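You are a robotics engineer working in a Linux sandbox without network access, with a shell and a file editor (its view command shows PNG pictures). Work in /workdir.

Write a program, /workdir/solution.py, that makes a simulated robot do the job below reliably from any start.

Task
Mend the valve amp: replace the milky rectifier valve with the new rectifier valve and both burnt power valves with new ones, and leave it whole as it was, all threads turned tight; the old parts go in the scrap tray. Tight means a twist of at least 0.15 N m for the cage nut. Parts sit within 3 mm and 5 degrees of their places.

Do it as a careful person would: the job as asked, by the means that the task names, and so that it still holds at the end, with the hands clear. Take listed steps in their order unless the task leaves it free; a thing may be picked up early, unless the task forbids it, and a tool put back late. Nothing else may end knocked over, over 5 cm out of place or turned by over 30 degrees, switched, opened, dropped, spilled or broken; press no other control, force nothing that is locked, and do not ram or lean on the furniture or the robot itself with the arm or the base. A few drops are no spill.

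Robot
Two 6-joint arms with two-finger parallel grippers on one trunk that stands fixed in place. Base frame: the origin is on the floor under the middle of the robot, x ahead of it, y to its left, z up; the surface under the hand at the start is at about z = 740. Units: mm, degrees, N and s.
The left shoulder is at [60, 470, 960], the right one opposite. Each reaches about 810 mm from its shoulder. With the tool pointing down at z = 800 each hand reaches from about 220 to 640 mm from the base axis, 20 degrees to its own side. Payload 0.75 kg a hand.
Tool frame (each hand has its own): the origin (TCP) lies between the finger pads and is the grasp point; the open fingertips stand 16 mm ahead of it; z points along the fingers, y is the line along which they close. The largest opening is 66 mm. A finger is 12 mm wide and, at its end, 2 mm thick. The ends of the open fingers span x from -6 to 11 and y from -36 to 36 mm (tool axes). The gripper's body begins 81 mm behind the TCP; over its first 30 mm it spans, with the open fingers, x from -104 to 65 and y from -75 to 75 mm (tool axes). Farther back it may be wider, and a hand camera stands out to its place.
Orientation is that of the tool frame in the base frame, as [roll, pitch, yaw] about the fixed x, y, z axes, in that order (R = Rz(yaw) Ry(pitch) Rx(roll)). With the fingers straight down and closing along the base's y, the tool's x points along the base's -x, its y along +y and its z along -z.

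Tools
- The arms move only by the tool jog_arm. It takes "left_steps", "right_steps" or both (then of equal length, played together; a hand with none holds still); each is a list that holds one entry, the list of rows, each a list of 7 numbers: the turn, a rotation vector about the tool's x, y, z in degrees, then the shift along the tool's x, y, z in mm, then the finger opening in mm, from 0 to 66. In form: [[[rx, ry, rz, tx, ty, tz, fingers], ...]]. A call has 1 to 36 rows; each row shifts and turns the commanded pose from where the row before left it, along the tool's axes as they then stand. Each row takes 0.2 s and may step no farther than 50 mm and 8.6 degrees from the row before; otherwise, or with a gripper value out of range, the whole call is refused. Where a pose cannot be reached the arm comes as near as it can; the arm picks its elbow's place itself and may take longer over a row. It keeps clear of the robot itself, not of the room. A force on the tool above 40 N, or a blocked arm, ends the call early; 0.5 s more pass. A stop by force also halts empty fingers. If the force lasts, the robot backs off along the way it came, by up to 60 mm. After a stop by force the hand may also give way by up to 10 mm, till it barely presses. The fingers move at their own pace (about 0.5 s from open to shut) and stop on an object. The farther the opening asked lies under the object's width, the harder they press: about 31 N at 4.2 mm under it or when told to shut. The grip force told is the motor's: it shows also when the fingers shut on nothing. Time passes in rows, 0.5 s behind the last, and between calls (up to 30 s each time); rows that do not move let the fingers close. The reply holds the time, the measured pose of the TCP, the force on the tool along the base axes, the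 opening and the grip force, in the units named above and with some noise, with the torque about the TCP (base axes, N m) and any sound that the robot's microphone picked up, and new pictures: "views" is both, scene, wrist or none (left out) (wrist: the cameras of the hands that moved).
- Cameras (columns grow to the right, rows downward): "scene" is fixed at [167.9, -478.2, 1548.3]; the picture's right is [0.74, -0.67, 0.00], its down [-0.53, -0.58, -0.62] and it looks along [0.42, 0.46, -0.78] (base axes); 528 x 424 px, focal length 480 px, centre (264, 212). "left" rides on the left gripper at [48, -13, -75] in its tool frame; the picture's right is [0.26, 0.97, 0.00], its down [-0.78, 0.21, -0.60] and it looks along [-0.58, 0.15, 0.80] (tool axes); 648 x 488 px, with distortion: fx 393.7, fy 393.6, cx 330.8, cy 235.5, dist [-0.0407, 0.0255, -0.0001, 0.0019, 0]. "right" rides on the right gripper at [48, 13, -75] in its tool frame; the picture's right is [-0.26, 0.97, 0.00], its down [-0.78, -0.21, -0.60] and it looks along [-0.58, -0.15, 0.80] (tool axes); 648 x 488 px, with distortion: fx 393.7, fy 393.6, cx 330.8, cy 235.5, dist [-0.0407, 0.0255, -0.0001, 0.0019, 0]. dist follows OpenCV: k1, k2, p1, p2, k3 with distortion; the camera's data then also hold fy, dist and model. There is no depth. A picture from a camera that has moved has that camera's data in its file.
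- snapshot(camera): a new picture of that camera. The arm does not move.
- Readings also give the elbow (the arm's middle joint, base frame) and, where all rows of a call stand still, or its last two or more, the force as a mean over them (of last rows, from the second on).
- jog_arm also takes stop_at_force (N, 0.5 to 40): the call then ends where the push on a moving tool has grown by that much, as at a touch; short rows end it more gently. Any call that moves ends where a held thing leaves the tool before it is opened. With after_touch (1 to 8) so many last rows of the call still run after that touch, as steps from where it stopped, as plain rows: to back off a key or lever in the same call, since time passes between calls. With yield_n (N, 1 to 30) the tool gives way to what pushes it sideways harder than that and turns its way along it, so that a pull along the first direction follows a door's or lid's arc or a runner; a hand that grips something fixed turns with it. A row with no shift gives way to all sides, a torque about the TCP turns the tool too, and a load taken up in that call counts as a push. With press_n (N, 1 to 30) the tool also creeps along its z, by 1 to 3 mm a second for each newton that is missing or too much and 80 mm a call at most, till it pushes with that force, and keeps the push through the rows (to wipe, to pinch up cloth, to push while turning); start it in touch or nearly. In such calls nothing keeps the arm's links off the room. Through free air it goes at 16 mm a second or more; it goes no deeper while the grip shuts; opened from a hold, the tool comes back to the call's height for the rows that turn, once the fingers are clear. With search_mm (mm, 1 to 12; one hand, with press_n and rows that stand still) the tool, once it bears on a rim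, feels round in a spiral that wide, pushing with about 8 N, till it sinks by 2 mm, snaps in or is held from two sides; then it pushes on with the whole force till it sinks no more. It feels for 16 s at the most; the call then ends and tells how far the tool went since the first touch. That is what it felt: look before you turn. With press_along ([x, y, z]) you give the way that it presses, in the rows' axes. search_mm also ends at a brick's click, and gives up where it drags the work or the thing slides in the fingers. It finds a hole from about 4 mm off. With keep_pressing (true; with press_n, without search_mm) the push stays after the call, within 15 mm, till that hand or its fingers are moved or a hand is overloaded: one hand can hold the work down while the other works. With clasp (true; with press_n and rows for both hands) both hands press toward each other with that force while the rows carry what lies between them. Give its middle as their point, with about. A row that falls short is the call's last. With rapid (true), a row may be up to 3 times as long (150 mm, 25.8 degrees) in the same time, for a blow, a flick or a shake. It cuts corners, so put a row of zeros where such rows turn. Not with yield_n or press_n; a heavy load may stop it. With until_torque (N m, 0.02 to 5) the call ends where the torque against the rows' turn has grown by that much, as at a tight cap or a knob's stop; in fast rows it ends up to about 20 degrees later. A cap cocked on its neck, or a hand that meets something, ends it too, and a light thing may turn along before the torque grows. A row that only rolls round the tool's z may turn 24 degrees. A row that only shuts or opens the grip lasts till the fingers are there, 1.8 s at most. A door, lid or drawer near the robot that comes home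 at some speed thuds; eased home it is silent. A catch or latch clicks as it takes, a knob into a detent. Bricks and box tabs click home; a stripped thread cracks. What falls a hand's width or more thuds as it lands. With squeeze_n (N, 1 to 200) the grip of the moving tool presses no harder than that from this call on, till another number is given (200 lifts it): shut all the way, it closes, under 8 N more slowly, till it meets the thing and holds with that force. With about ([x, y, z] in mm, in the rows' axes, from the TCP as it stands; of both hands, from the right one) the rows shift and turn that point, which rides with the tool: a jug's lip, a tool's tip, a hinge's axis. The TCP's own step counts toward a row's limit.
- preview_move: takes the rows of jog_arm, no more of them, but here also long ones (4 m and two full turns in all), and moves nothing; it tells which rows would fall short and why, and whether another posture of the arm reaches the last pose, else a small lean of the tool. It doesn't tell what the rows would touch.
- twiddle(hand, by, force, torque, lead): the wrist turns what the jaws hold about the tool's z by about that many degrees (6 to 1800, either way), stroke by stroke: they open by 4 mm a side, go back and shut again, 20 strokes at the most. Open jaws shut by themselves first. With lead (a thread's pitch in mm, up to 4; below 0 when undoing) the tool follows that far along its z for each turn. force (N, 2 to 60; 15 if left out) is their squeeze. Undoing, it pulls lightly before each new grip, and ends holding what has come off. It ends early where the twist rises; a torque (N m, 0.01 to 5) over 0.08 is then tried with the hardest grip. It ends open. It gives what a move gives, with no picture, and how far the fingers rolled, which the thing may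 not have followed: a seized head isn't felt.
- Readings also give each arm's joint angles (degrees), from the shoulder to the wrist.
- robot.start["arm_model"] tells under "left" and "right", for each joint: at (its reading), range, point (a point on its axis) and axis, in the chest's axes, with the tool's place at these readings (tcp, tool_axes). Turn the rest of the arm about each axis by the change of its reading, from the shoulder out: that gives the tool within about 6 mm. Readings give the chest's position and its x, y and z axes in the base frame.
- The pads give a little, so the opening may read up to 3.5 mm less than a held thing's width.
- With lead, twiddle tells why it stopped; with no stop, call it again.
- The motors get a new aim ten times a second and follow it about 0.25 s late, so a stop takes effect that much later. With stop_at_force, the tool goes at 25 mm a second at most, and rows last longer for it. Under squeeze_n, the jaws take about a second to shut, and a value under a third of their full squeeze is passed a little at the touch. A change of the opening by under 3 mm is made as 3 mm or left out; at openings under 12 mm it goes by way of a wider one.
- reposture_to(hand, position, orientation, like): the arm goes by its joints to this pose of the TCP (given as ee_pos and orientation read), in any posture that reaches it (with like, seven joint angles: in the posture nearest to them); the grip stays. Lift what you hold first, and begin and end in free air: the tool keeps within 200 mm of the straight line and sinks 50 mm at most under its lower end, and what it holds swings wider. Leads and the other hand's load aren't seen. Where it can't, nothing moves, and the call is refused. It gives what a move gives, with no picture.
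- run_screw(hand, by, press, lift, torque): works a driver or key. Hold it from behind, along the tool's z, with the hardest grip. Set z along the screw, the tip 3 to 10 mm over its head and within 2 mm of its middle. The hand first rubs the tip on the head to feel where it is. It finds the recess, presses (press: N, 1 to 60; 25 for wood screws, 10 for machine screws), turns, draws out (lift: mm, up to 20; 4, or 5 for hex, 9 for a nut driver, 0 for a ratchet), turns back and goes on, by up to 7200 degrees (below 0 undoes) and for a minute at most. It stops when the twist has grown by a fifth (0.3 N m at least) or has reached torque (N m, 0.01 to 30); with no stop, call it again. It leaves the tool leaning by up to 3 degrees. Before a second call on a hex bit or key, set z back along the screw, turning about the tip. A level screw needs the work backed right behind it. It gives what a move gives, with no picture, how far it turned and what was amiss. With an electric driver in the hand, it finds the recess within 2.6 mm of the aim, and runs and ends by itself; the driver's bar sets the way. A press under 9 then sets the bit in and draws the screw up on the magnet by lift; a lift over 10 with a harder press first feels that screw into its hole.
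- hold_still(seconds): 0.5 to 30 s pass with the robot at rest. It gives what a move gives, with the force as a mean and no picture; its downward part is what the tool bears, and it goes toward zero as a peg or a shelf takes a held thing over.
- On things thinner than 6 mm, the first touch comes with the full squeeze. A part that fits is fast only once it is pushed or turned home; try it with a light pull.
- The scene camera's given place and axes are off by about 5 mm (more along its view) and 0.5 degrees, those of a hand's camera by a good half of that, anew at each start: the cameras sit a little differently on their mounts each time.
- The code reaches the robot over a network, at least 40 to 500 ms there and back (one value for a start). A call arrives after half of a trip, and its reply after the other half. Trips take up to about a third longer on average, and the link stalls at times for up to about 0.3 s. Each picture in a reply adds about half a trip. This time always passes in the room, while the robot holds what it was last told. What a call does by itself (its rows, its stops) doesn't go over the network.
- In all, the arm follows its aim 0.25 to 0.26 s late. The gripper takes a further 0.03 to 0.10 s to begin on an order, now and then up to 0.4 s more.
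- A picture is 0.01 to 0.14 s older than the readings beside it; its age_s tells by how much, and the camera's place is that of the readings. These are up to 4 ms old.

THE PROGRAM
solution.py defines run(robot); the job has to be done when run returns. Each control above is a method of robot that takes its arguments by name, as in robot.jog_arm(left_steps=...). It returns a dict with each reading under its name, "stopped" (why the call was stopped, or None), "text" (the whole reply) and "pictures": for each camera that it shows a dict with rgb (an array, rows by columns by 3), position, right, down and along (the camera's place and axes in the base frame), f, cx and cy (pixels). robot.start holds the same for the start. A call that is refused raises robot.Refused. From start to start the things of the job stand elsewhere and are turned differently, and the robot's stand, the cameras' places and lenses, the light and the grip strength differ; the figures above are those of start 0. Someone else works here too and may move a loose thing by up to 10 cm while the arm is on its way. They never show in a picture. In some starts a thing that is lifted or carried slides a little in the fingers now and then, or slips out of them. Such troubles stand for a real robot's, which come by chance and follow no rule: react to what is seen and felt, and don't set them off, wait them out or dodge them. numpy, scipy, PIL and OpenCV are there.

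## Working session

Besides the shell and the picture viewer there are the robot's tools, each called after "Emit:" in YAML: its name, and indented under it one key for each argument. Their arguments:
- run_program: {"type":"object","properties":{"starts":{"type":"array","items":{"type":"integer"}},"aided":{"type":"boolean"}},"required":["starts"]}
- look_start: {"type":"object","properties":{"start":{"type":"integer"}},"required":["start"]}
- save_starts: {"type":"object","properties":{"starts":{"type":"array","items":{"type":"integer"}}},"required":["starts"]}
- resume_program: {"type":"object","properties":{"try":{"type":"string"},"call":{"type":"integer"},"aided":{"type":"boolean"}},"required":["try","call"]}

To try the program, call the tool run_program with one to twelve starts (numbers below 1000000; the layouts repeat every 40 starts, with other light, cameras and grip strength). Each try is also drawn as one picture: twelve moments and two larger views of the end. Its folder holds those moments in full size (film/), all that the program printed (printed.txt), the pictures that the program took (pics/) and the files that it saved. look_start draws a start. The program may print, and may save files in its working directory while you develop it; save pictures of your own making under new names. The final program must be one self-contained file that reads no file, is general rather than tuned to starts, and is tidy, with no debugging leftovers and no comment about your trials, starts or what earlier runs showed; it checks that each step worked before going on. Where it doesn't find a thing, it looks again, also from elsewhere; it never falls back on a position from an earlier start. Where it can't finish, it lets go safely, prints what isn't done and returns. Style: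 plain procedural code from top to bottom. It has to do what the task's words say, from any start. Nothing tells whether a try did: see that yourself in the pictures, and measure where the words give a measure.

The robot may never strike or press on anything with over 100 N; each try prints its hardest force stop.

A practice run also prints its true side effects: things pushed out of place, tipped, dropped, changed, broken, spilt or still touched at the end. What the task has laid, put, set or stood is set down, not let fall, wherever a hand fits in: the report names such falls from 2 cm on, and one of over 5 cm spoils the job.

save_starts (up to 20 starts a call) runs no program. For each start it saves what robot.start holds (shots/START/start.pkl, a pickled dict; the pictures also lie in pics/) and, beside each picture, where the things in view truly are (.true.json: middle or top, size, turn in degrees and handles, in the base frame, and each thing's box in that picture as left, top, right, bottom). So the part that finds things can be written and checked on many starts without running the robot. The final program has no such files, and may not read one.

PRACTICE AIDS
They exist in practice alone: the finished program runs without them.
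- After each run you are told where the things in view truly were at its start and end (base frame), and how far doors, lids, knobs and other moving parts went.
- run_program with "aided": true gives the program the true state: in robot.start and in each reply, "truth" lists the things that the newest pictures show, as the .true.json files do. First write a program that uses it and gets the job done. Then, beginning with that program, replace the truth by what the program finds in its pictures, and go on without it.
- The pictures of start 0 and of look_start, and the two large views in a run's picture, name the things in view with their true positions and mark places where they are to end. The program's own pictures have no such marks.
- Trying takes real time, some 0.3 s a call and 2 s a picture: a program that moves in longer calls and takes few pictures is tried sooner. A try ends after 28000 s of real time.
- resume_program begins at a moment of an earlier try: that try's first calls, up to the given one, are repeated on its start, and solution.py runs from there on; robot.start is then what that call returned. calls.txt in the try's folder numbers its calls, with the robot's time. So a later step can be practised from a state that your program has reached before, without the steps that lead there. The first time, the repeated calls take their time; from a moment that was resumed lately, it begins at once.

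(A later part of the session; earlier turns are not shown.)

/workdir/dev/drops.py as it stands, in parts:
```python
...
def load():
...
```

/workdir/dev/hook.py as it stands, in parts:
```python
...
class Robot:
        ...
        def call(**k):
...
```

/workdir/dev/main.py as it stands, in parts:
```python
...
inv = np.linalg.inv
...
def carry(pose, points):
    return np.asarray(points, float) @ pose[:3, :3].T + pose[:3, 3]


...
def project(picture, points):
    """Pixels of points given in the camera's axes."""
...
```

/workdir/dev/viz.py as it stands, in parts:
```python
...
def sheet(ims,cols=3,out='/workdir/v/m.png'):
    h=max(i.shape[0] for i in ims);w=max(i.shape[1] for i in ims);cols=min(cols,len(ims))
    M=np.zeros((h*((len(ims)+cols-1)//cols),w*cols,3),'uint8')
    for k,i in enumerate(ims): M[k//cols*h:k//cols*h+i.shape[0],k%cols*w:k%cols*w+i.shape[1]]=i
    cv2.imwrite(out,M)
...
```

Emit:
resume_program:
  try: "035_start7"
  call: 89
  aided: true

```text
start 7: the program ran to its end; ended at 498 s after 103 calls; force stops 0; side effects: none; picture: runs/039_start7/film.png
truly, at the start (base frame, mm): valve cage middle [501.0, -50.0, 854.0], turned -90.0 degrees; new rectifier valve middle [538.0, -300.0, 789.0], turned -92.0 degrees; new power valve middle [474.0, -297.0, 785.0], turned -92.0 degrees; new power valve middle [410.0, -295.0, 785.0], turned -92.0 degrees; cage nut middle [501.0, -174.0, 806.0], turned -90.0 degrees; milky rectifier valve middle [501.0, 7.0, 841.0], turned -90.0 degrees; burnt power valve middle [501.0, -50.0, 837.0], turned -90.0 degrees; burnt power valve middle [501.0, -107.0, 837.0], turned -90.0 degrees; scrap tray top [537.0, 230.0, 744.0], turned -90.0 degrees; valve holder middle [474.0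, -297.0, 748.0], turned -92.0 degrees; tailpiece spacer middle [472.0, -385.0, 746.0], turned -90.0 degrees; valve amplifier middle [540.0, -50.0, 800.0], turned -90.0 degrees; thumb nut middle [527.0, -385.0, 748.0], turned -90.0 degrees; thumbwheel middle [472.0, -440.0, 746.0], turned -90.0 degrees; thumb nut middle [527.0, -440.0, 748.0], turned -90.0 degrees; tone knob middle [582.0, -385.0, 750.0], turned -90.0 degrees
truly, at the end (base frame, mm): valve cage middle [270.0, -46.0, 800.0], turned -91.0 degrees; new rectifier valve middle [538.0, -300.0, 789.0], turned -92.0 degrees; new power valve middle [474.0, -297.0, 785.0], turned -92.0 degrees; new power valve middle [410.0, -295.0, 785.0], turned -92.0 degrees; cage nut middle [526.0, -162.0, 805.0], turned 126.0 degrees; milky rectifier valve middle [501.0, 7.0, 841.0], turned -90.0 degrees; burnt power valve middle [500.0, -50.0, 837.0], turned -90.0 degrees; burnt power valve middle [500.0, -107.0, 837.0], turned -90.0 degrees; scrap tray top [537.0, 230.0, 744.0], turned -90.0 degrees; valve amplifier middle [539.0, -50.0, 800.0], turned -90.0 degrees; valve holder middle [474.0, -297.0, 748.0], turned -92.0 degrees; leaflet middle [795.0, -148.0, 873.0], turned -97.0 degrees; thumbwheel middle [472.0, -440.0, 746.0], turned -90.0 degrees; volume knob middle [582.0, -440.0, 750.0], turned -90.0 degrees; thumbwheel middle [472.0, -495.0, 746.0], turned -90.0 degrees; volume knob middle [582.0, -495.0, 750.0], turned -90.0 degrees
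[97] look failed in confirm
[131] look failed in sight
[131] Trouble: the nut isn't where it was.
[141] look failed in sight
[141] Trouble: the nut isn't where it was.
[151] look failed in sight
[151] Trouble: the nut isn't where it was.
[161] look failed in sight
[161] Trouble: the nut isn't where it was.
[171] look failed in sight
[171] Trouble: the nut isn't where it was.
[181] look failed in sight
[181] Trouble: the nut isn't where it was.
[192] Trouble: the right arm can't reach its place.
[192] Not done clear the amp's top
```

```bash
cd /workdir; cut -c1-210 runs/039_start7/trace.txt | grep -v "move\|set_grip\|push" | head -70; ls runs/039_start7 | head -50 | tr '\n' ' '; cat f.sh mont.py
```

```text
[89 0s] checkpoint t89
[90 0s] RECOVER
[90 0s]   truth valve cage [500.0, -50.0, 854.0] -90.0 0
[90 0s]   truth new rectifier valve [538.0, -300.0, 789.0] -92.0 0
[90 0s]   truth new power valve [474.0, -297.0, 785.0] -92.0 0
[90 0s]   truth new power valve [410.0, -295.0, 785.0] -92.0 0
[90 0s]   truth cage nut [526.0, -162.0, 805.0] 126.0 90
[90 0s]   truth milky rectifier valve [501.0, 7.0, 841.0] -90.0 0
[90 0s]   truth burnt power valve [500.0, -50.0, 837.0] -90.0 0
[90 0s]   truth burnt power valve [500.0, -107.0, 837.0] -90.0 0
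[90 0s]   truth scrap tray [537.0, 230.0, 744.0] -90.0 None
[90 0s]   truth valve amplifier [539.0, -50.0, 800.0] -90.0 0
[90 0s]   truth valve holder [474.0, -297.0, 748.0] -92.0 0
[91 279s] hold_still r 0 {'seconds': 0.5} [ 503.3 -174.6  961.7] F [1.8 1.1 0.9] Tz -0.04 gap 0.0  
[92 280s] hold_still r 0 {'seconds': 0.5} [ 503.3 -174.6  961.5] F [1.9 0.6 0.7] Tz 0.03 gap 0.0  
[96 291s] travel<peer r 20  [ 454.8 -197.5  871.8] F [ 0.7  1.4 -1.1] Tz 0.03 gap 65.7  
[97 291s] LOOK confirm FAILED amp 0.88/286 r[ 0.2 -0.3 -0.7  0.2  0.1  0. ] lost 0.28/43 d[ 0.  0.  0.  0.  0. -0.] 3.0s
[98 297s] travel<peer r 15  [ 367.7 -221.3 1022.5] F [ 0.8  0.1 -0.3] Tz 0.0 gap 65.7  
[99 297s] LOOK survey_view ok amp 0.88/240 r[-1.2 -2.1 -0.4  0.1 -0.  -0.2] 1.4s
[99 297s] HUNT nut [ 533.5 -163.1  805.9] -27/89 0.74/23 1 views 2s
[100 303s] travel<peer r 14  [ 457.5 -187.2  952.4] F [-2.9 -2.7 -1.6] Tz 0.01 gap 65.7  
[101 303s] LOOK confirm ok amp 0.84/314 r[ 0.  -0.6  0.1 -0.   0.  -0. ] lost 0.70/30 d[-5.2 -1.3  0.2 -4.5 17.6  3.3] 2.3s
[101 303s] SETTLE lost [ 533.4 -163.6  803.4] -31/72 -> [ 533.4 -163.6  803.4] -31/72 
[101 303s]   truth cage nut [526.0, -162.0, 805.0] 126.0 90
[101 303s] checkpoint s1
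[101 303s] APPROACH right cage grip 90/40 [500.2 -52.2 854. ] 1/0
[102 310s] travel<approach r 22  [497.2 -99.8 962.8] F [-1.1 -1.3 -0.1] Tz 0.01 gap 65.7  
[103 310s] LOOK sight ok amp 0.74/118 r[ 0.9  0.6 -0.5  0.1  0.  -0.1] cage 0.92/133 d[-0.1  0.1 -0.  -0.  -0.  -0. ] 1.5s
[105 313s] LOOK sight ok amp 0.84/99 r[-1.3  0.5  0.1 -0.  -0.1 -0.2] cage 0.89/163 d[-0.2  0.2 -0.1 -0.  -0.   0. ] 1.7s
[118 340s] LOOK put_down ok amp 0.00/0 r[-0.4  0.2  0.3  0.2  0.   0. ] cage 0.65/142 d[-0.4 -2.4 -0.1 -1.2  0.2  0.3] 1.6s
[119 347s] travel<put_down r 23  [266.3 -46.7 906.5] F [-1.5 -0.7 -3.6] Tz 0.01 gap 13.5  
[120 347s] LOOK put_down ok amp 0.92/52 r[-1.7  0.7  0.   0.  -0.1 -0. ] cage 0.66/142 d[-0.1 -0.  -0.1 -0.1  0.1  0.1] 2.4s
[123 353s] lower<put_down r 6  [266.3 -48.3 860.3] F [ 0.7  0.1 -0.4] Tz 0.08 gap 13.5  
[124 355s] lower<put_down r 4  [266.2 -48.3 857. ] F [ 0.3 -0.3  0. ] Tz 0.06 gap 13.5  
[125 356s] lower<put_down r 4  [266.5 -47.5 857. ] F [-0.4 -1.8  4.1] Tz 0.05 gap 13.5  
[128 363s] SETTLE cage [270.8 -54.  798.9] 1/0 -> [270.8 -54.  800. ] 1/0 
[128 363s]   truth valve cage [270.0, -46.0, 800.0] -91.0 0
[129 363s] LOOK sight ok amp 0.97/77 r[-0.4  0.5 -0.8  0.   0.1  0.1] cage 0.87/95 d[-1.2 -3.2  0.   0.   0.  -0.1] 1.3s
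[129 363s] SETTLE cage [269.7 -57.2 800. ] 1/0 -> [269.7 -57.2 800. ] 1/0 
[129 363s]   truth valve cage [270.0, -46.0, 800.0] -91.0 0
[129 363s] checkpoint s2
[129 363s] APPROACH right nut grip -0/65 [ 533.4 -163.6  803.4] 144/72
[130 369s] travel<approach r 20  [ 512.1 -169.1  882.6] F [0.1 1.2 0.5] Tz 0.0 gap 66.0  
[131 369s] LOOK sight FAILED amp 0.73/298 r[ 0.1 -0.7  0.7  0.2  0.1 -0.1] nut 0.45/43 d[ 0. -0.  0. -0. -0.  0.] 2.5s
[131 369s] Trouble: the nut isn't where it was.
[131 369s] checkpoint t131
[132 369s] RECOVER
[132 369s]   truth valve cage [270.0, -46.0, 800.0] -91.0 0
[132 369s]   truth new rectifier valve [538.0, -300.0, 789.0] -92.0 0
[132 369s]   truth new power valve [474.0, -297.0, 785.0] -92.0 0
[132 369s]   truth new power valve [410.0, -295.0, 785.0] -92.0 0
[132 369s]   truth cage nut [526.0, -162.0, 805.0] 126.0 90
[132 369s]   truth milky rectifier valve [501.0, 7.0, 841.0] -90.0 0
[132 369s]   truth burnt power valve [500.0, -50.0, 837.0] -90.0 0
[132 369s]   truth burnt power valve [500.0, -107.0, 837.0] -90.0 0
[132 369s]   truth scrap tray [537.0, 230.0, 744.0] -90.0 None
[132 369s]   truth valve amplifier [539.0, -50.0, 800.0] -90.0 0
[132 369s]   truth valve holder [474.0, -297.0, 748.0] -92.0 0
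[132 369s]   truth scrap tray [537.0, 230.0, 755.0] -90.0 0
[133 372s] hold_still r 0 {'seconds': 0.5} [ 512.  -169.   882.4] F [0.6 0.3 0.4] Tz -0.02 gap 66.0  
[134 373s] hold_still r 0 {'seconds': 0.5} [ 511.9 -168.9  882.3] F [0.  0.1 0.5] Tz 0.0 gap 66.0  
[138 385s] travel<peer r 27  [ 465.2 -189.1  882.8] F [ 0.3 -0.9  0.5] Tz -0.01 gap 66.0  
[139 385s] LOOK confirm ok amp 0.86/339 r[-0.7 -0.2  0.3  0.1 -0.2 -0.1] lost 0.61/41 d[ 26.1  10.3  -1.  -11.8   0.3  -1.7] 2.4s
[139 385s] SETTLE lost [ 529.2 -163.4  804.8] -0/12 -> [ 529.2 -163.4  803. ] -0/0 
[139 385s]   truth cage nut [526.0, -162.0, 805.0] 126.0 90
[139 385s] APPROACH right nut grip 90/15 [ 529.2 -163.4  803. ] -15/0
[140 392s] travel<approach r 17  [ 519.7 -182.4  883.5] F [-1.7 -1.7 -1.1] Tz 0.02 gap 66.0  
[141 392s] LOOK sight FAILED amp 0.86/318 r[ 0.5  0.2 -0.4  0.1  0.2  0.1] nut 0.53/40 d[ 0.  0.  0.  0.  0. -0.] 2.8s
[141 392s] Trouble: the nut isn't where it was.
[141 392s] checkpoint t141
calls.txt ck_s1.pkl ck_s2.pkl ck_t131.pkl ck_t141.pkl ck_t151.pkl ck_t161.pkl ck_t171.pkl ck_t181.pkl ck_t89.pkl film film.png fit_097_0.jpg fit_099_0.jpg fit_101_0.jpg fit_103_0.jpg fit_105_0.jpg fit_118_0.jpg fit_120_0.jpg fit_129_0.jpg fit_131_0.jpg fit_139_0.jpg fit_141_0.jpg fit_149_0.jpg fit_151_0.jpg fit_159_0.jpg fit_161_0.jpg fit_169_0.jpg fit_171_0.jpg fit_179_0.jpg fit_181_0.jpg fit_189_0.jpg fit_191_0.jpg hunt_099_0.jpg obs.pkl pics plays.pkl printed.txt solution.py trace.txt #!/bin/sh
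# usage: f.sh run_start [calls...] [run_start calls...]  -> montage of fit overlays
f=""; for c in "$@"; do case $c in *_*) d=runs/$(printf %03d ${c%_*})_start${c#*_};; *) f="$f $(ls $d/fit_$(printf %03d $c)_*.jpg)";; esac; done
python3 mont.py -c3 $f
import sys
from PIL import Image, ImageDraw
def mont(files,out,cols=3,rot=False,scale=1.0):
    ims=[Image.open(f).convert('RGB') for f in files]
    if rot: ims=[i.rotate(180) for i in ims]
    ims=[i.resize((int(i.width*scale),int(i.height*scale)),Image.LANCZOS) for i in ims]
    w=max(i.width for i in ims);h=max(i.height for i in ims)
    rows=(len(ims)+cols-1)//cols
    m=Image.new('RGB',(w*min(cols,len(ims)),h*rows))
    for k,i in enumerate(ims):
        ImageDraw.Draw(i).text((3,3),files[k].split('/')[-1],fill=(255,255,0))
        m.paste(i,((k%cols)*w,(k//cols)*h))
    m.save(out)
if __name__=='__main__':
    a=sys.argv[1:]
    rot='-r' in a; a=[x for x in a if x!='-r']
    sc=1.0;cols=3
    for x in list(a):
        if x.startswith('-s'): sc=float(x[2:]);a.remove(x)
        elif x.startswith('-c'): cols=int(x[2:]);a.remove(x)
    mont(a,'v/m.png',cols,rot,sc)
```

```bash
cd /workdir; cat > dev/zoom.py <<'EOF'
"""zoom.py run call... : crops round the (true) place of a thing, raw and fitted"""
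import sys,pickle,glob,json,cv2,numpy as np; sys.path.insert(0,'/workdir/dev')
import main as m, viz
run=sys.argv[1]; name=sys.argv[2]; obs={o['call']:o for o in pickle.load(open(f'/workdir/runs/{run}/obs.pkl','rb'))}
base=min(obs); ims=[]; files=sorted(glob.glob(f'/workdir/runs/{run}/pics/*.png'))
print([f.split('/')[-1] for f in files][:6],len(files))
EOF
python3 dev/zoom.py 039_start7 nut; python3 mont.py -c3 runs/039_start7/hunt_099_0.jpg runs/039_start7/fit_101_0.jpg runs/039_start7/fit_131_0.jpg runs/039_start7/fit_139_0.jpg runs/039_start7/fit_141_0.jpg runs/039_start7/fit_097_0.jpg
```

```text
['121_scene.png', '128_right.png', '131_right.png', '133_right.png', '135_right.png', '138_right.png'] 28
```

View /workdir/v/m.png

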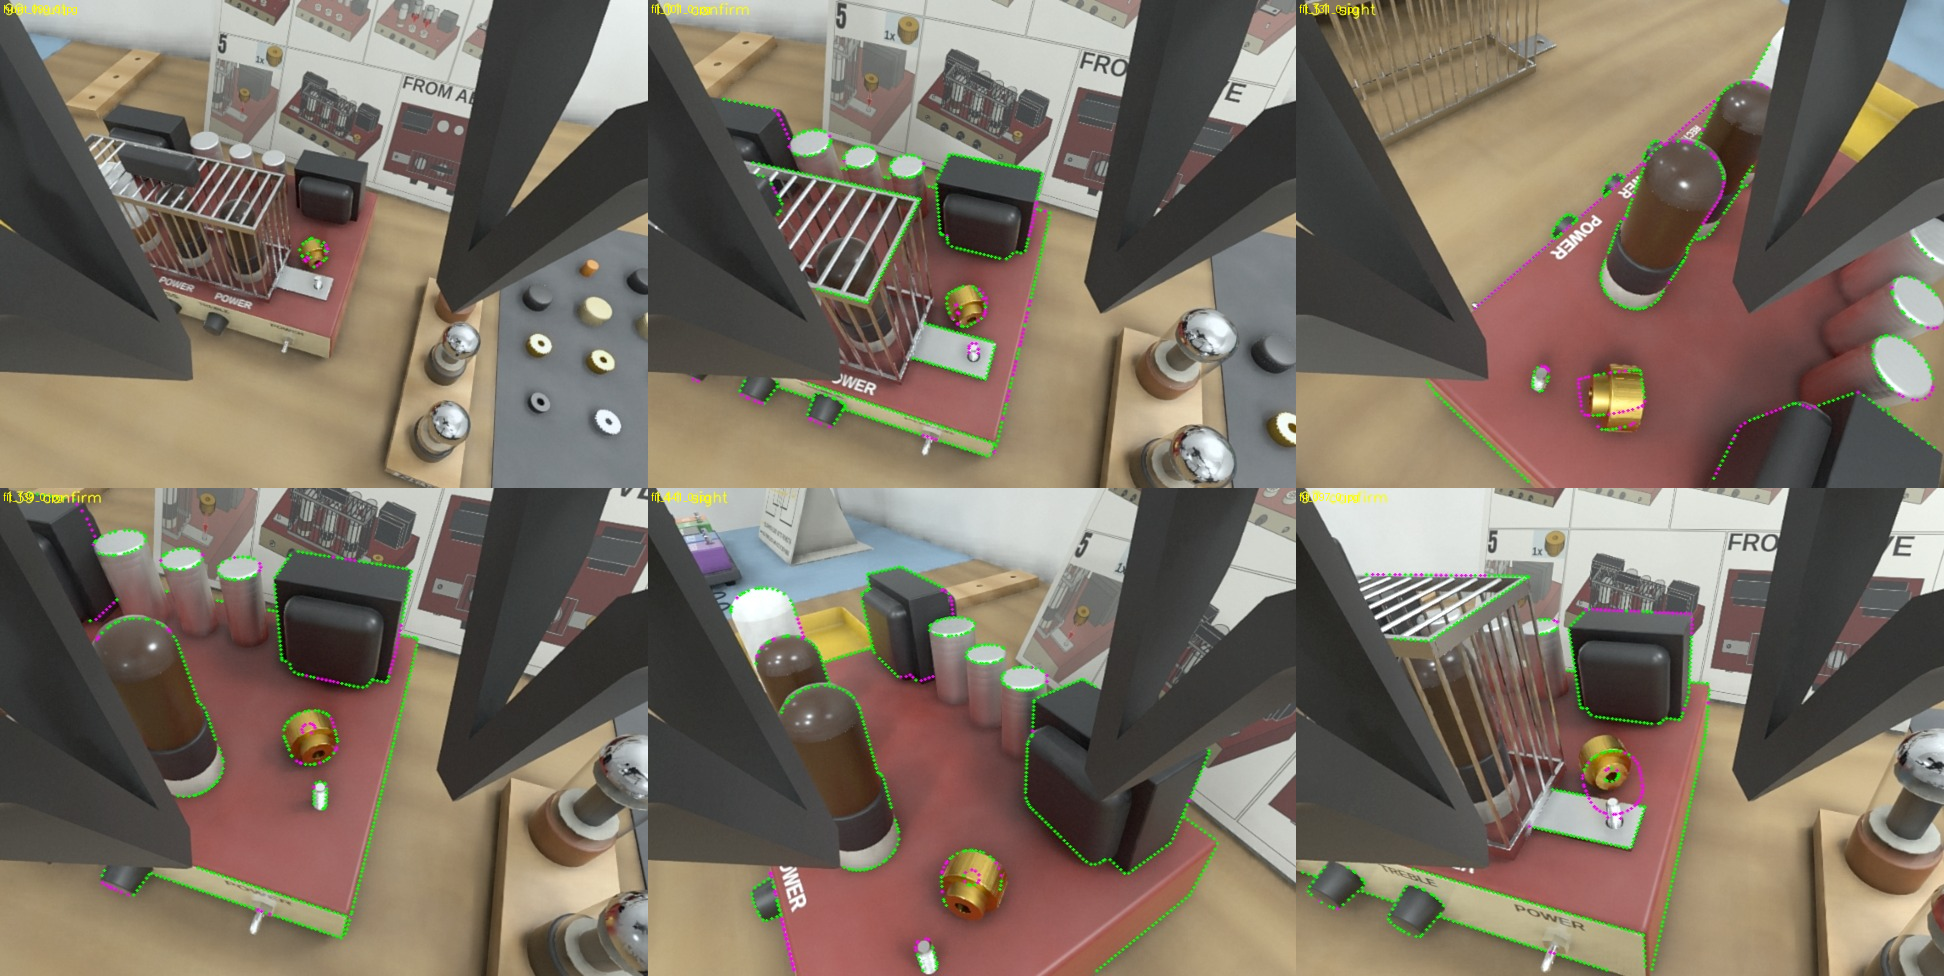

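```bash
cd /workdir; cat > dev/zoom.py <<'EOF'
import sys,pickle,glob,json,cv2,numpy as np; sys.path.insert(0,'/workdir/dev')
import main as m, viz
from PIL import Image
def views_of(run):
    """(call, picture, camera pose, obs) of all single-arm looks of a hooked run"""
    obs=pickle.load(open(f'/workdir/runs/{run}/obs.pkl','rb')); files=[f for f in sorted(glob.glob(f'/workdir/runs/{run}/pics/*.png')) if 'scene' not in f]
    pics=[]
    for f in files:
        p=json.load(open(f[:-4]+'.json')); p['file']=f; p['dist']=np.array(p['dist']); pics.append(p)
    need=sum(len(o['arms']) for o in obs); pics=pics[-need:]; out=[]
    for o in obs:
        for n,a in o['arms'].items():
            p=pics.pop(0); assert n in p['file'],(n,p['file'],o['call']); p['rgb']=np.array(Image.open(p['file']).convert('RGB'))
            out.append((o['call'],p,a['pose']@a['mount'],o,a))
    return out
def crop(p,cam,point,mm=24,size=380):
    c=m.carry(m.inv(cam),point); uv=m.project(p,c); w=int(2*mm*p['f']/c[2])
    return cv2.resize(cv2.getRectSubPix(p['rgb'][...,::-1].copy(),(w,w),(float(uv[0]),float(uv[1]))),(size,size),interpolation=cv2.INTER_CUBIC)[::-1,::-1].copy()
if __name__=='__main__':
    V=views_of(sys.argv[1]); P=np.array(sys.argv[2:5],float); calls=list(map(int,sys.argv[5:]))
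    viz.sheet([crop(p,cam,P) for c,p,cam,o,a in V if c in calls],4)
EOF
python3 dev/zoom.py 039_start7 528 -164 805 97 101 131 139 141 151 161 171
```

```text
(no output)
```

View /workdir/v/m.png

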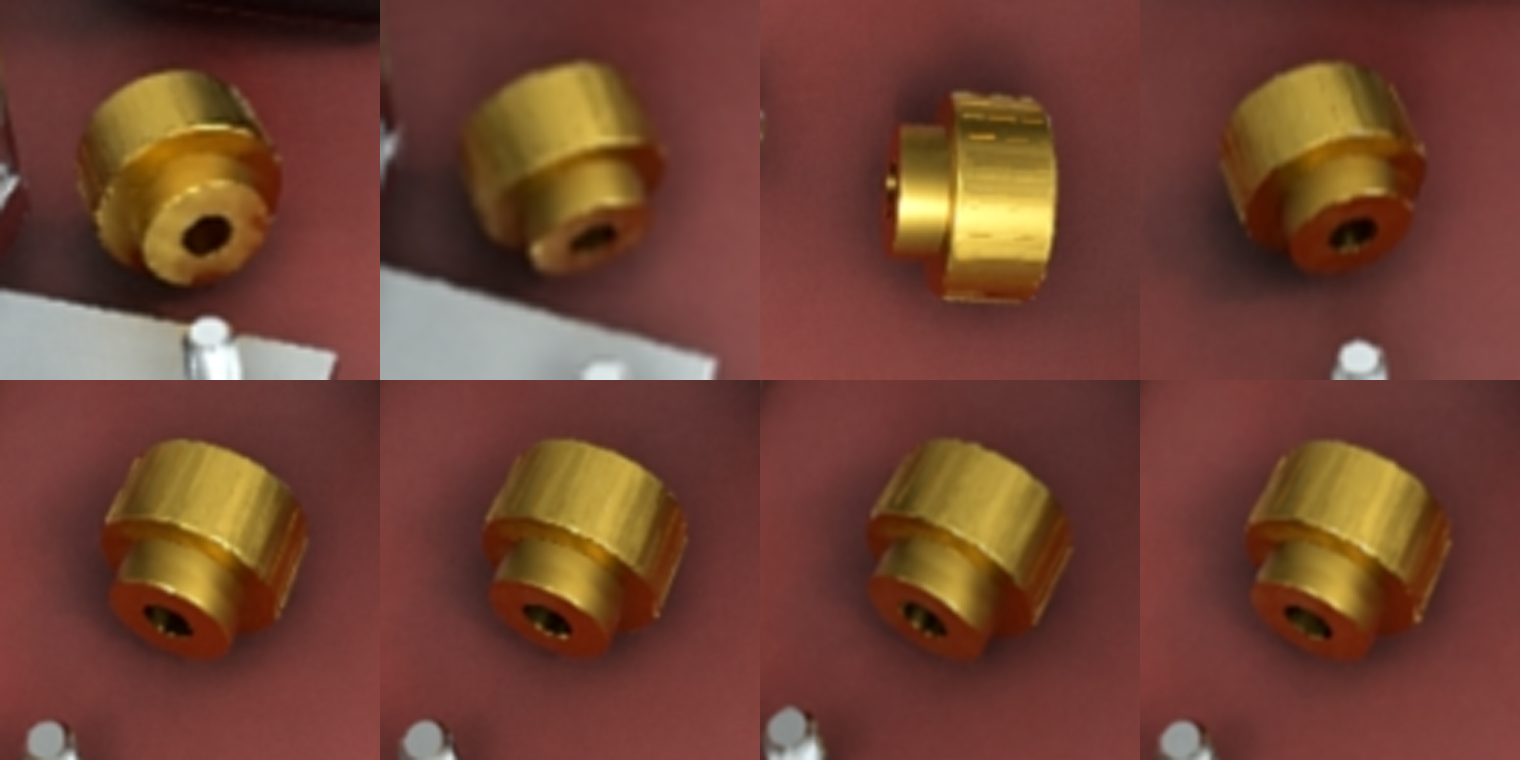

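```bash
cd /workdir; wc -l src/*.py; cat src/a_geom.py src/b_shapes.py
```

```text
  104 src/a_geom.py
   99 src/b_shapes.py
  369 src/c_vision.py
  277 src/d_arm.py
  241 src/e_look.py
  396 src/f_job.py
   51 src/g_run.py
 1537 total
import cv2
import numpy as np
from scipy.spatial import ConvexHull
from scipy.spatial.transform import Rotation

# ---------------------------------------------------------------- poses (4 x 4, mm and degrees)

inv = np.linalg.inv
norm = np.linalg.norm


def place(x=0.0, y=0.0, z=0.0):
    pose = np.eye(4)
    pose[:3, 3] = x, y, z
    return pose


def turn(x=0.0, y=0.0, z=0.0):
    """The pose of a rotation vector."""
    pose = np.eye(4)
    pose[:3, :3] = cv2.Rodrigues(np.radians([x, y, z], dtype=float))[0]
    return pose


def rotvec(matrix):
    return Rotation.from_matrix(matrix[:3, :3]).as_rotvec(degrees=True)


def shifted(pose, step):
    """The pose shifted and turned by six numbers in its own axes."""
    return pose @ place(*step[:3]) @ turn(*step[3:])


def carry(pose, points):
    return np.asarray(points, float) @ pose[:3, :3].T + pose[:3, 3]


def heading(pose):
    """The turn about the vertical, told by the y axis, which stays level in things that lie on their side."""
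    return np.degrees(np.arctan2(-pose[0, 1], pose[1, 1]))


def lean(pose):
    return np.degrees(np.arccos(np.clip(pose[2, 2], -1, 1)))


def upright(x, y, z, yaw=0.0):
    return place(x, y, z) @ turn(z=yaw)


def up(pose, height):
    return place(z=height) @ pose


def gap_between(one, two):
    """The second pose in the axes of the first: shift and rotation vector."""
    relative = inv(one) @ two
    return np.concatenate([relative[:3, 3], rotvec(relative)])


def hand_pose(x, y, z, way=0.0, tilt=0.0):
    """Fingers down, then tilted so that they point toward the compass direction `way`."""
    return upright(x, y, z, way) @ turn(y=180 - tilt)


# ---------------------------------------------------------------- shapes: things are sets of convex parts

def part(points, look=None, fallen=None, opaque=True, solid=True, plain=False):
    """A convex part. `look` tells how it differs from its surroundings in (light, red, yellow), and `fallen` tells
    that where it differs for a thing that isn't upright. (0, 0, 0) accepts any contrast; an empty look has no outline.
    A plain part is a background against which other things stand out."""
    points = np.asarray(points, float)
    hull = ConvexHull(points)
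    planes = hull.equations
    one, corner = np.divmod(np.arange(hull.neighbors.size), 3)
    two = hull.neighbors.ravel()
    crease = (one < two) & (norm(planes[one] - planes[two], axis=1) > 1e-6)
    one, two, corner = one[crease], two[crease], corner[crease]
    ends = np.stack([hull.simplices[one, (corner + 1) % 3], hull.simplices[one, (corner + 2) % 3]], 1)
    return dict(points=points, ends=ends, one=planes[one], two=planes[two], planes=np.unique(planes.round(6), axis=0),
                looks=(look, look if fallen is None else fallen), opaque=opaque, solid=solid, plain=plain)


def box(xs, ys, zs, rounding=0.0):
    """The corner points of a box, which may have rounded edges."""
    signs = np.array([(i, j, k) for i in (-1, 1) for j in (-1, 1) for k in (-1, 1)])
    spans = np.array([xs, ys, zs], float)
    middle, half = spans.mean(1), np.ptp(spans, axis=1) / 2
    if not rounding:
        return middle + signs * half
    ways = np.array([(i, j, k) for i in (0, 1) for j in (0, 1) for k in (0, 1)][1:], float)
    ways /= norm(ways, axis=1)[:, None]
    return (middle + signs[:, None] * (half - rounding + rounding * ways)).reshape(-1, 3)


def turned(profile, x=0.0, y=0.0, sides=32):
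    """The points of an upright round body, from its (height, radius) pairs."""
    angles = np.arange(sides) * 2 * np.pi / sides
    return np.array([(x + r * np.cos(a), y + r * np.sin(a), z) for z, r in profile for a in angles])


def dome(top, radius, height):
    return [(top - height + height * np.sin(a), radius * np.cos(a)) for a in np.radians([0, 18, 36, 54, 72, 85])]



# ---------------------------------------------------------------- the things of the job and the hands

TABLE = 740.0
DECK = 54.0                       # the amp's top, over the table
SOCKETS = (57.0, 0.0, -57.0)      # along the amp, from its middle; the first takes the rectifier
SEATED = 56.0                     # a valve's foot in its socket, over the table
STUD = -124.0                     # along the amp; the cage's other tab sits on a pin opposite
SLOTS = (64.0, 0.0, -64.0)        # along the holder; the first holds the rectifier
RECTIFIER = dict(height=90.5, glass=16.1, base=17.4, mica=13.9)
POWER = dict(height=82.0, glass=14.2, base=15.8, mica=12.4)
KINDS = (RECTIFIER, POWER, POWER)

ANY, DARK, PALE, LIGHTER, DARKER = (0, 0, 0), (-1, -1, -1), (1, -2, 0), (1, 0, 0), (-1, 0, 0)
RED, BRASS, YELLOW, GREY = (0, 3, 0), (0, -1, 3), (0, -2, 3), (-0.5, -2, -3)


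def rod(low, high, radius, look=None, x=0.0, y=0.0, **more):
    return part(turned([(low, radius), (high, radius)], x, y), look, **more)


def disc(z, radius, look, x=0.0, y=0.0, **more):
    return rod(z - 0.1, z, radius, look, x, y, opaque=False, **more)


def amp_shape():
    """Origin on the table under the middle socket; x points away from the front panel."""
    parts = [part(box((-44, 135.3), (-150, 150), (8.3, DECK), 2), plain=True),
             part(np.concatenate([box((x, 135.3), (-150, 150), (z, DECK), 2) for x, z in ((-43, 8.3), (-44, 49))]), RED, opaque=False),
             part(box((-43.8, -43.7), (-148.6, 148.6), (9.6, 52.8)), (1, -2, 1), opaque=False),
             part(box((-66, -44), (-126, -110), (18, 34)), opaque=False),
             part(box((86.7, 116.9), (64.3, 137.7), (DECK, 120.1), 1), DARK),
             part(box((87, 117), (-138.2, -72.3), (DECK, 109.1), 1), DARK),
             part(box((74.6, 129.4), (72, 130), (55.2, 111.8), 5.8), DARK),
             part(box((74.6, 129.4), (-130.2, -80.7), (55.2, 100.6), 5.8), DARK),
             rod(DECK, 68, 3, y=-STUD), rod(DECK, 69.5, 2.8, (0, -2, 0), y=STUD)]
    for y, z, radius in ((32, 105, 15.1), (-8.2, 101, 12.1), (-44.4, 101, 12.1)):
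        parts += [rod(DECK, z, radius, None, 104.2, y), disc(z, radius, PALE, 104.2, y)]
    for y in (-40, 10, 60):
        parts.append(part(carry(place(0, y, 26.1) @ turn(y=-90), turned([(44, 10.6), (58, 8.5)])), (-1, 0, -1)))
    for y in SOCKETS:
        parts += [rod(DECK, 68.1, 16, PALE, y=y), disc(68.1, 4, DARKER, y=y)]
    return parts


def cage_shape():
    """Origin in the middle of its underside."""
    parts = [part(box((-28.5, 28.5), (-87.5, 87.5), (0, 99)), fallen=PALE), part(box((-6.7, 6.7), (-30, 30), (100, 120), 3), DARK),
             part(box((-29.1, 29.1), (-88.1, 88.1), (100.1, 100.2)), ANY, opaque=False)]
    for side in (-1, 1):
        parts += [part(box((-12, 12), (80 * side, 135 * side), (2.8, 2.9)), PALE), disc(2.9, 3.3, DARKER, y=side * STUD)]
    return parts


def nut_shape():
    """Origin in the middle of its underside."""
    return [rod(0, 6, 7), rod(6, 18, 12, BRASS), disc(18, 3.2, DARKER),
            disc(0.1, 2.8, (), fallen=DARKER), disc(0.1, 7, (), fallen=ANY)]


def valve_shape(kind, new):
    """Origin at the foot of its spigot."""
    height, glass, base, mica = kind.values()
    cap = dome(height, glass, 11)
    bulb = turned([(28, glass)] + cap)
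    parts = [rod(0, 12, 4, solid=False), rod(12, 33, base, ANY if kind is RECTIFIER else DARK, fallen=ANY)]
    if not new:
        return parts + [part(bulb, PALE) if kind is RECTIFIER else part(bulb, DARK, ANY)]
    return parts + [part(bulb, opaque=False), part(turned(cap), ANY), rod(39.5, 40, mica, LIGHTER, fallen=()),
                    rod(height - 18, height - 17.5, mica), rod(40.4, height - 18, 7.3, DARKER, fallen=()),
                    rod(30, height - 8, 9, fallen=GREY, opaque=False)]


def holder_shape():
    return [part(box((-93.8, 93.8), (-27.8, 27.8), (0, 16.2)), ANY, plain=True)]


def tray_shape():
    corners = [turned([(0, 11.7), (28.5, 11.7)], x, y, 16) for x in (-63.4, 63.4) for y in (-63.4, 63.4)]
    walls = [part(carry(turn(z=yaw), box((71, 75), (-75, 75), (0, 28.5))), opaque=False) for yaw in (0, 90, 180, 270)]
    return [part(np.concatenate(corners), YELLOW, opaque=False, solid=False), part(box((-72, 72), (-72, 72), (0, 4)), plain=True), *walls]


def stand_shape():
    return [part(box((-200, 170), (-600, 600), (TABLE, 835)), opaque=False)]


def hand_shape(gap, look=None):
    """In the tool's axes; only the fingers' ends can have a look."""
    parts = [part(box((-35, 17), (-75, 75), (-105, -81))), part(box((-35, 25), (-25, 25), (-220, -105))),
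             part(box((-104, -50), (-22, 22), (-140, -92))), part(box((42, 66), (-26, 26), (-120, -68)), opaque=False)]
    for side in (-1, 1):
        def piece(*levels):
            return [(x, side * (gap / 2 + y), z) for z, xs, ys in levels for x in xs for y in ys]
        waist = (-30.65, (-17.4, 18.6), (4.3, 20.9))
        parts += [part(piece((16.3, (-1.2, 8.8), (0, 1.75)), waist), look),
                  part(piece((-30, *waist[1:]), (-47, (-28, 28), (5.5, 26)), (-81, (-20, 20), (6, 26))))]
    return parts
```

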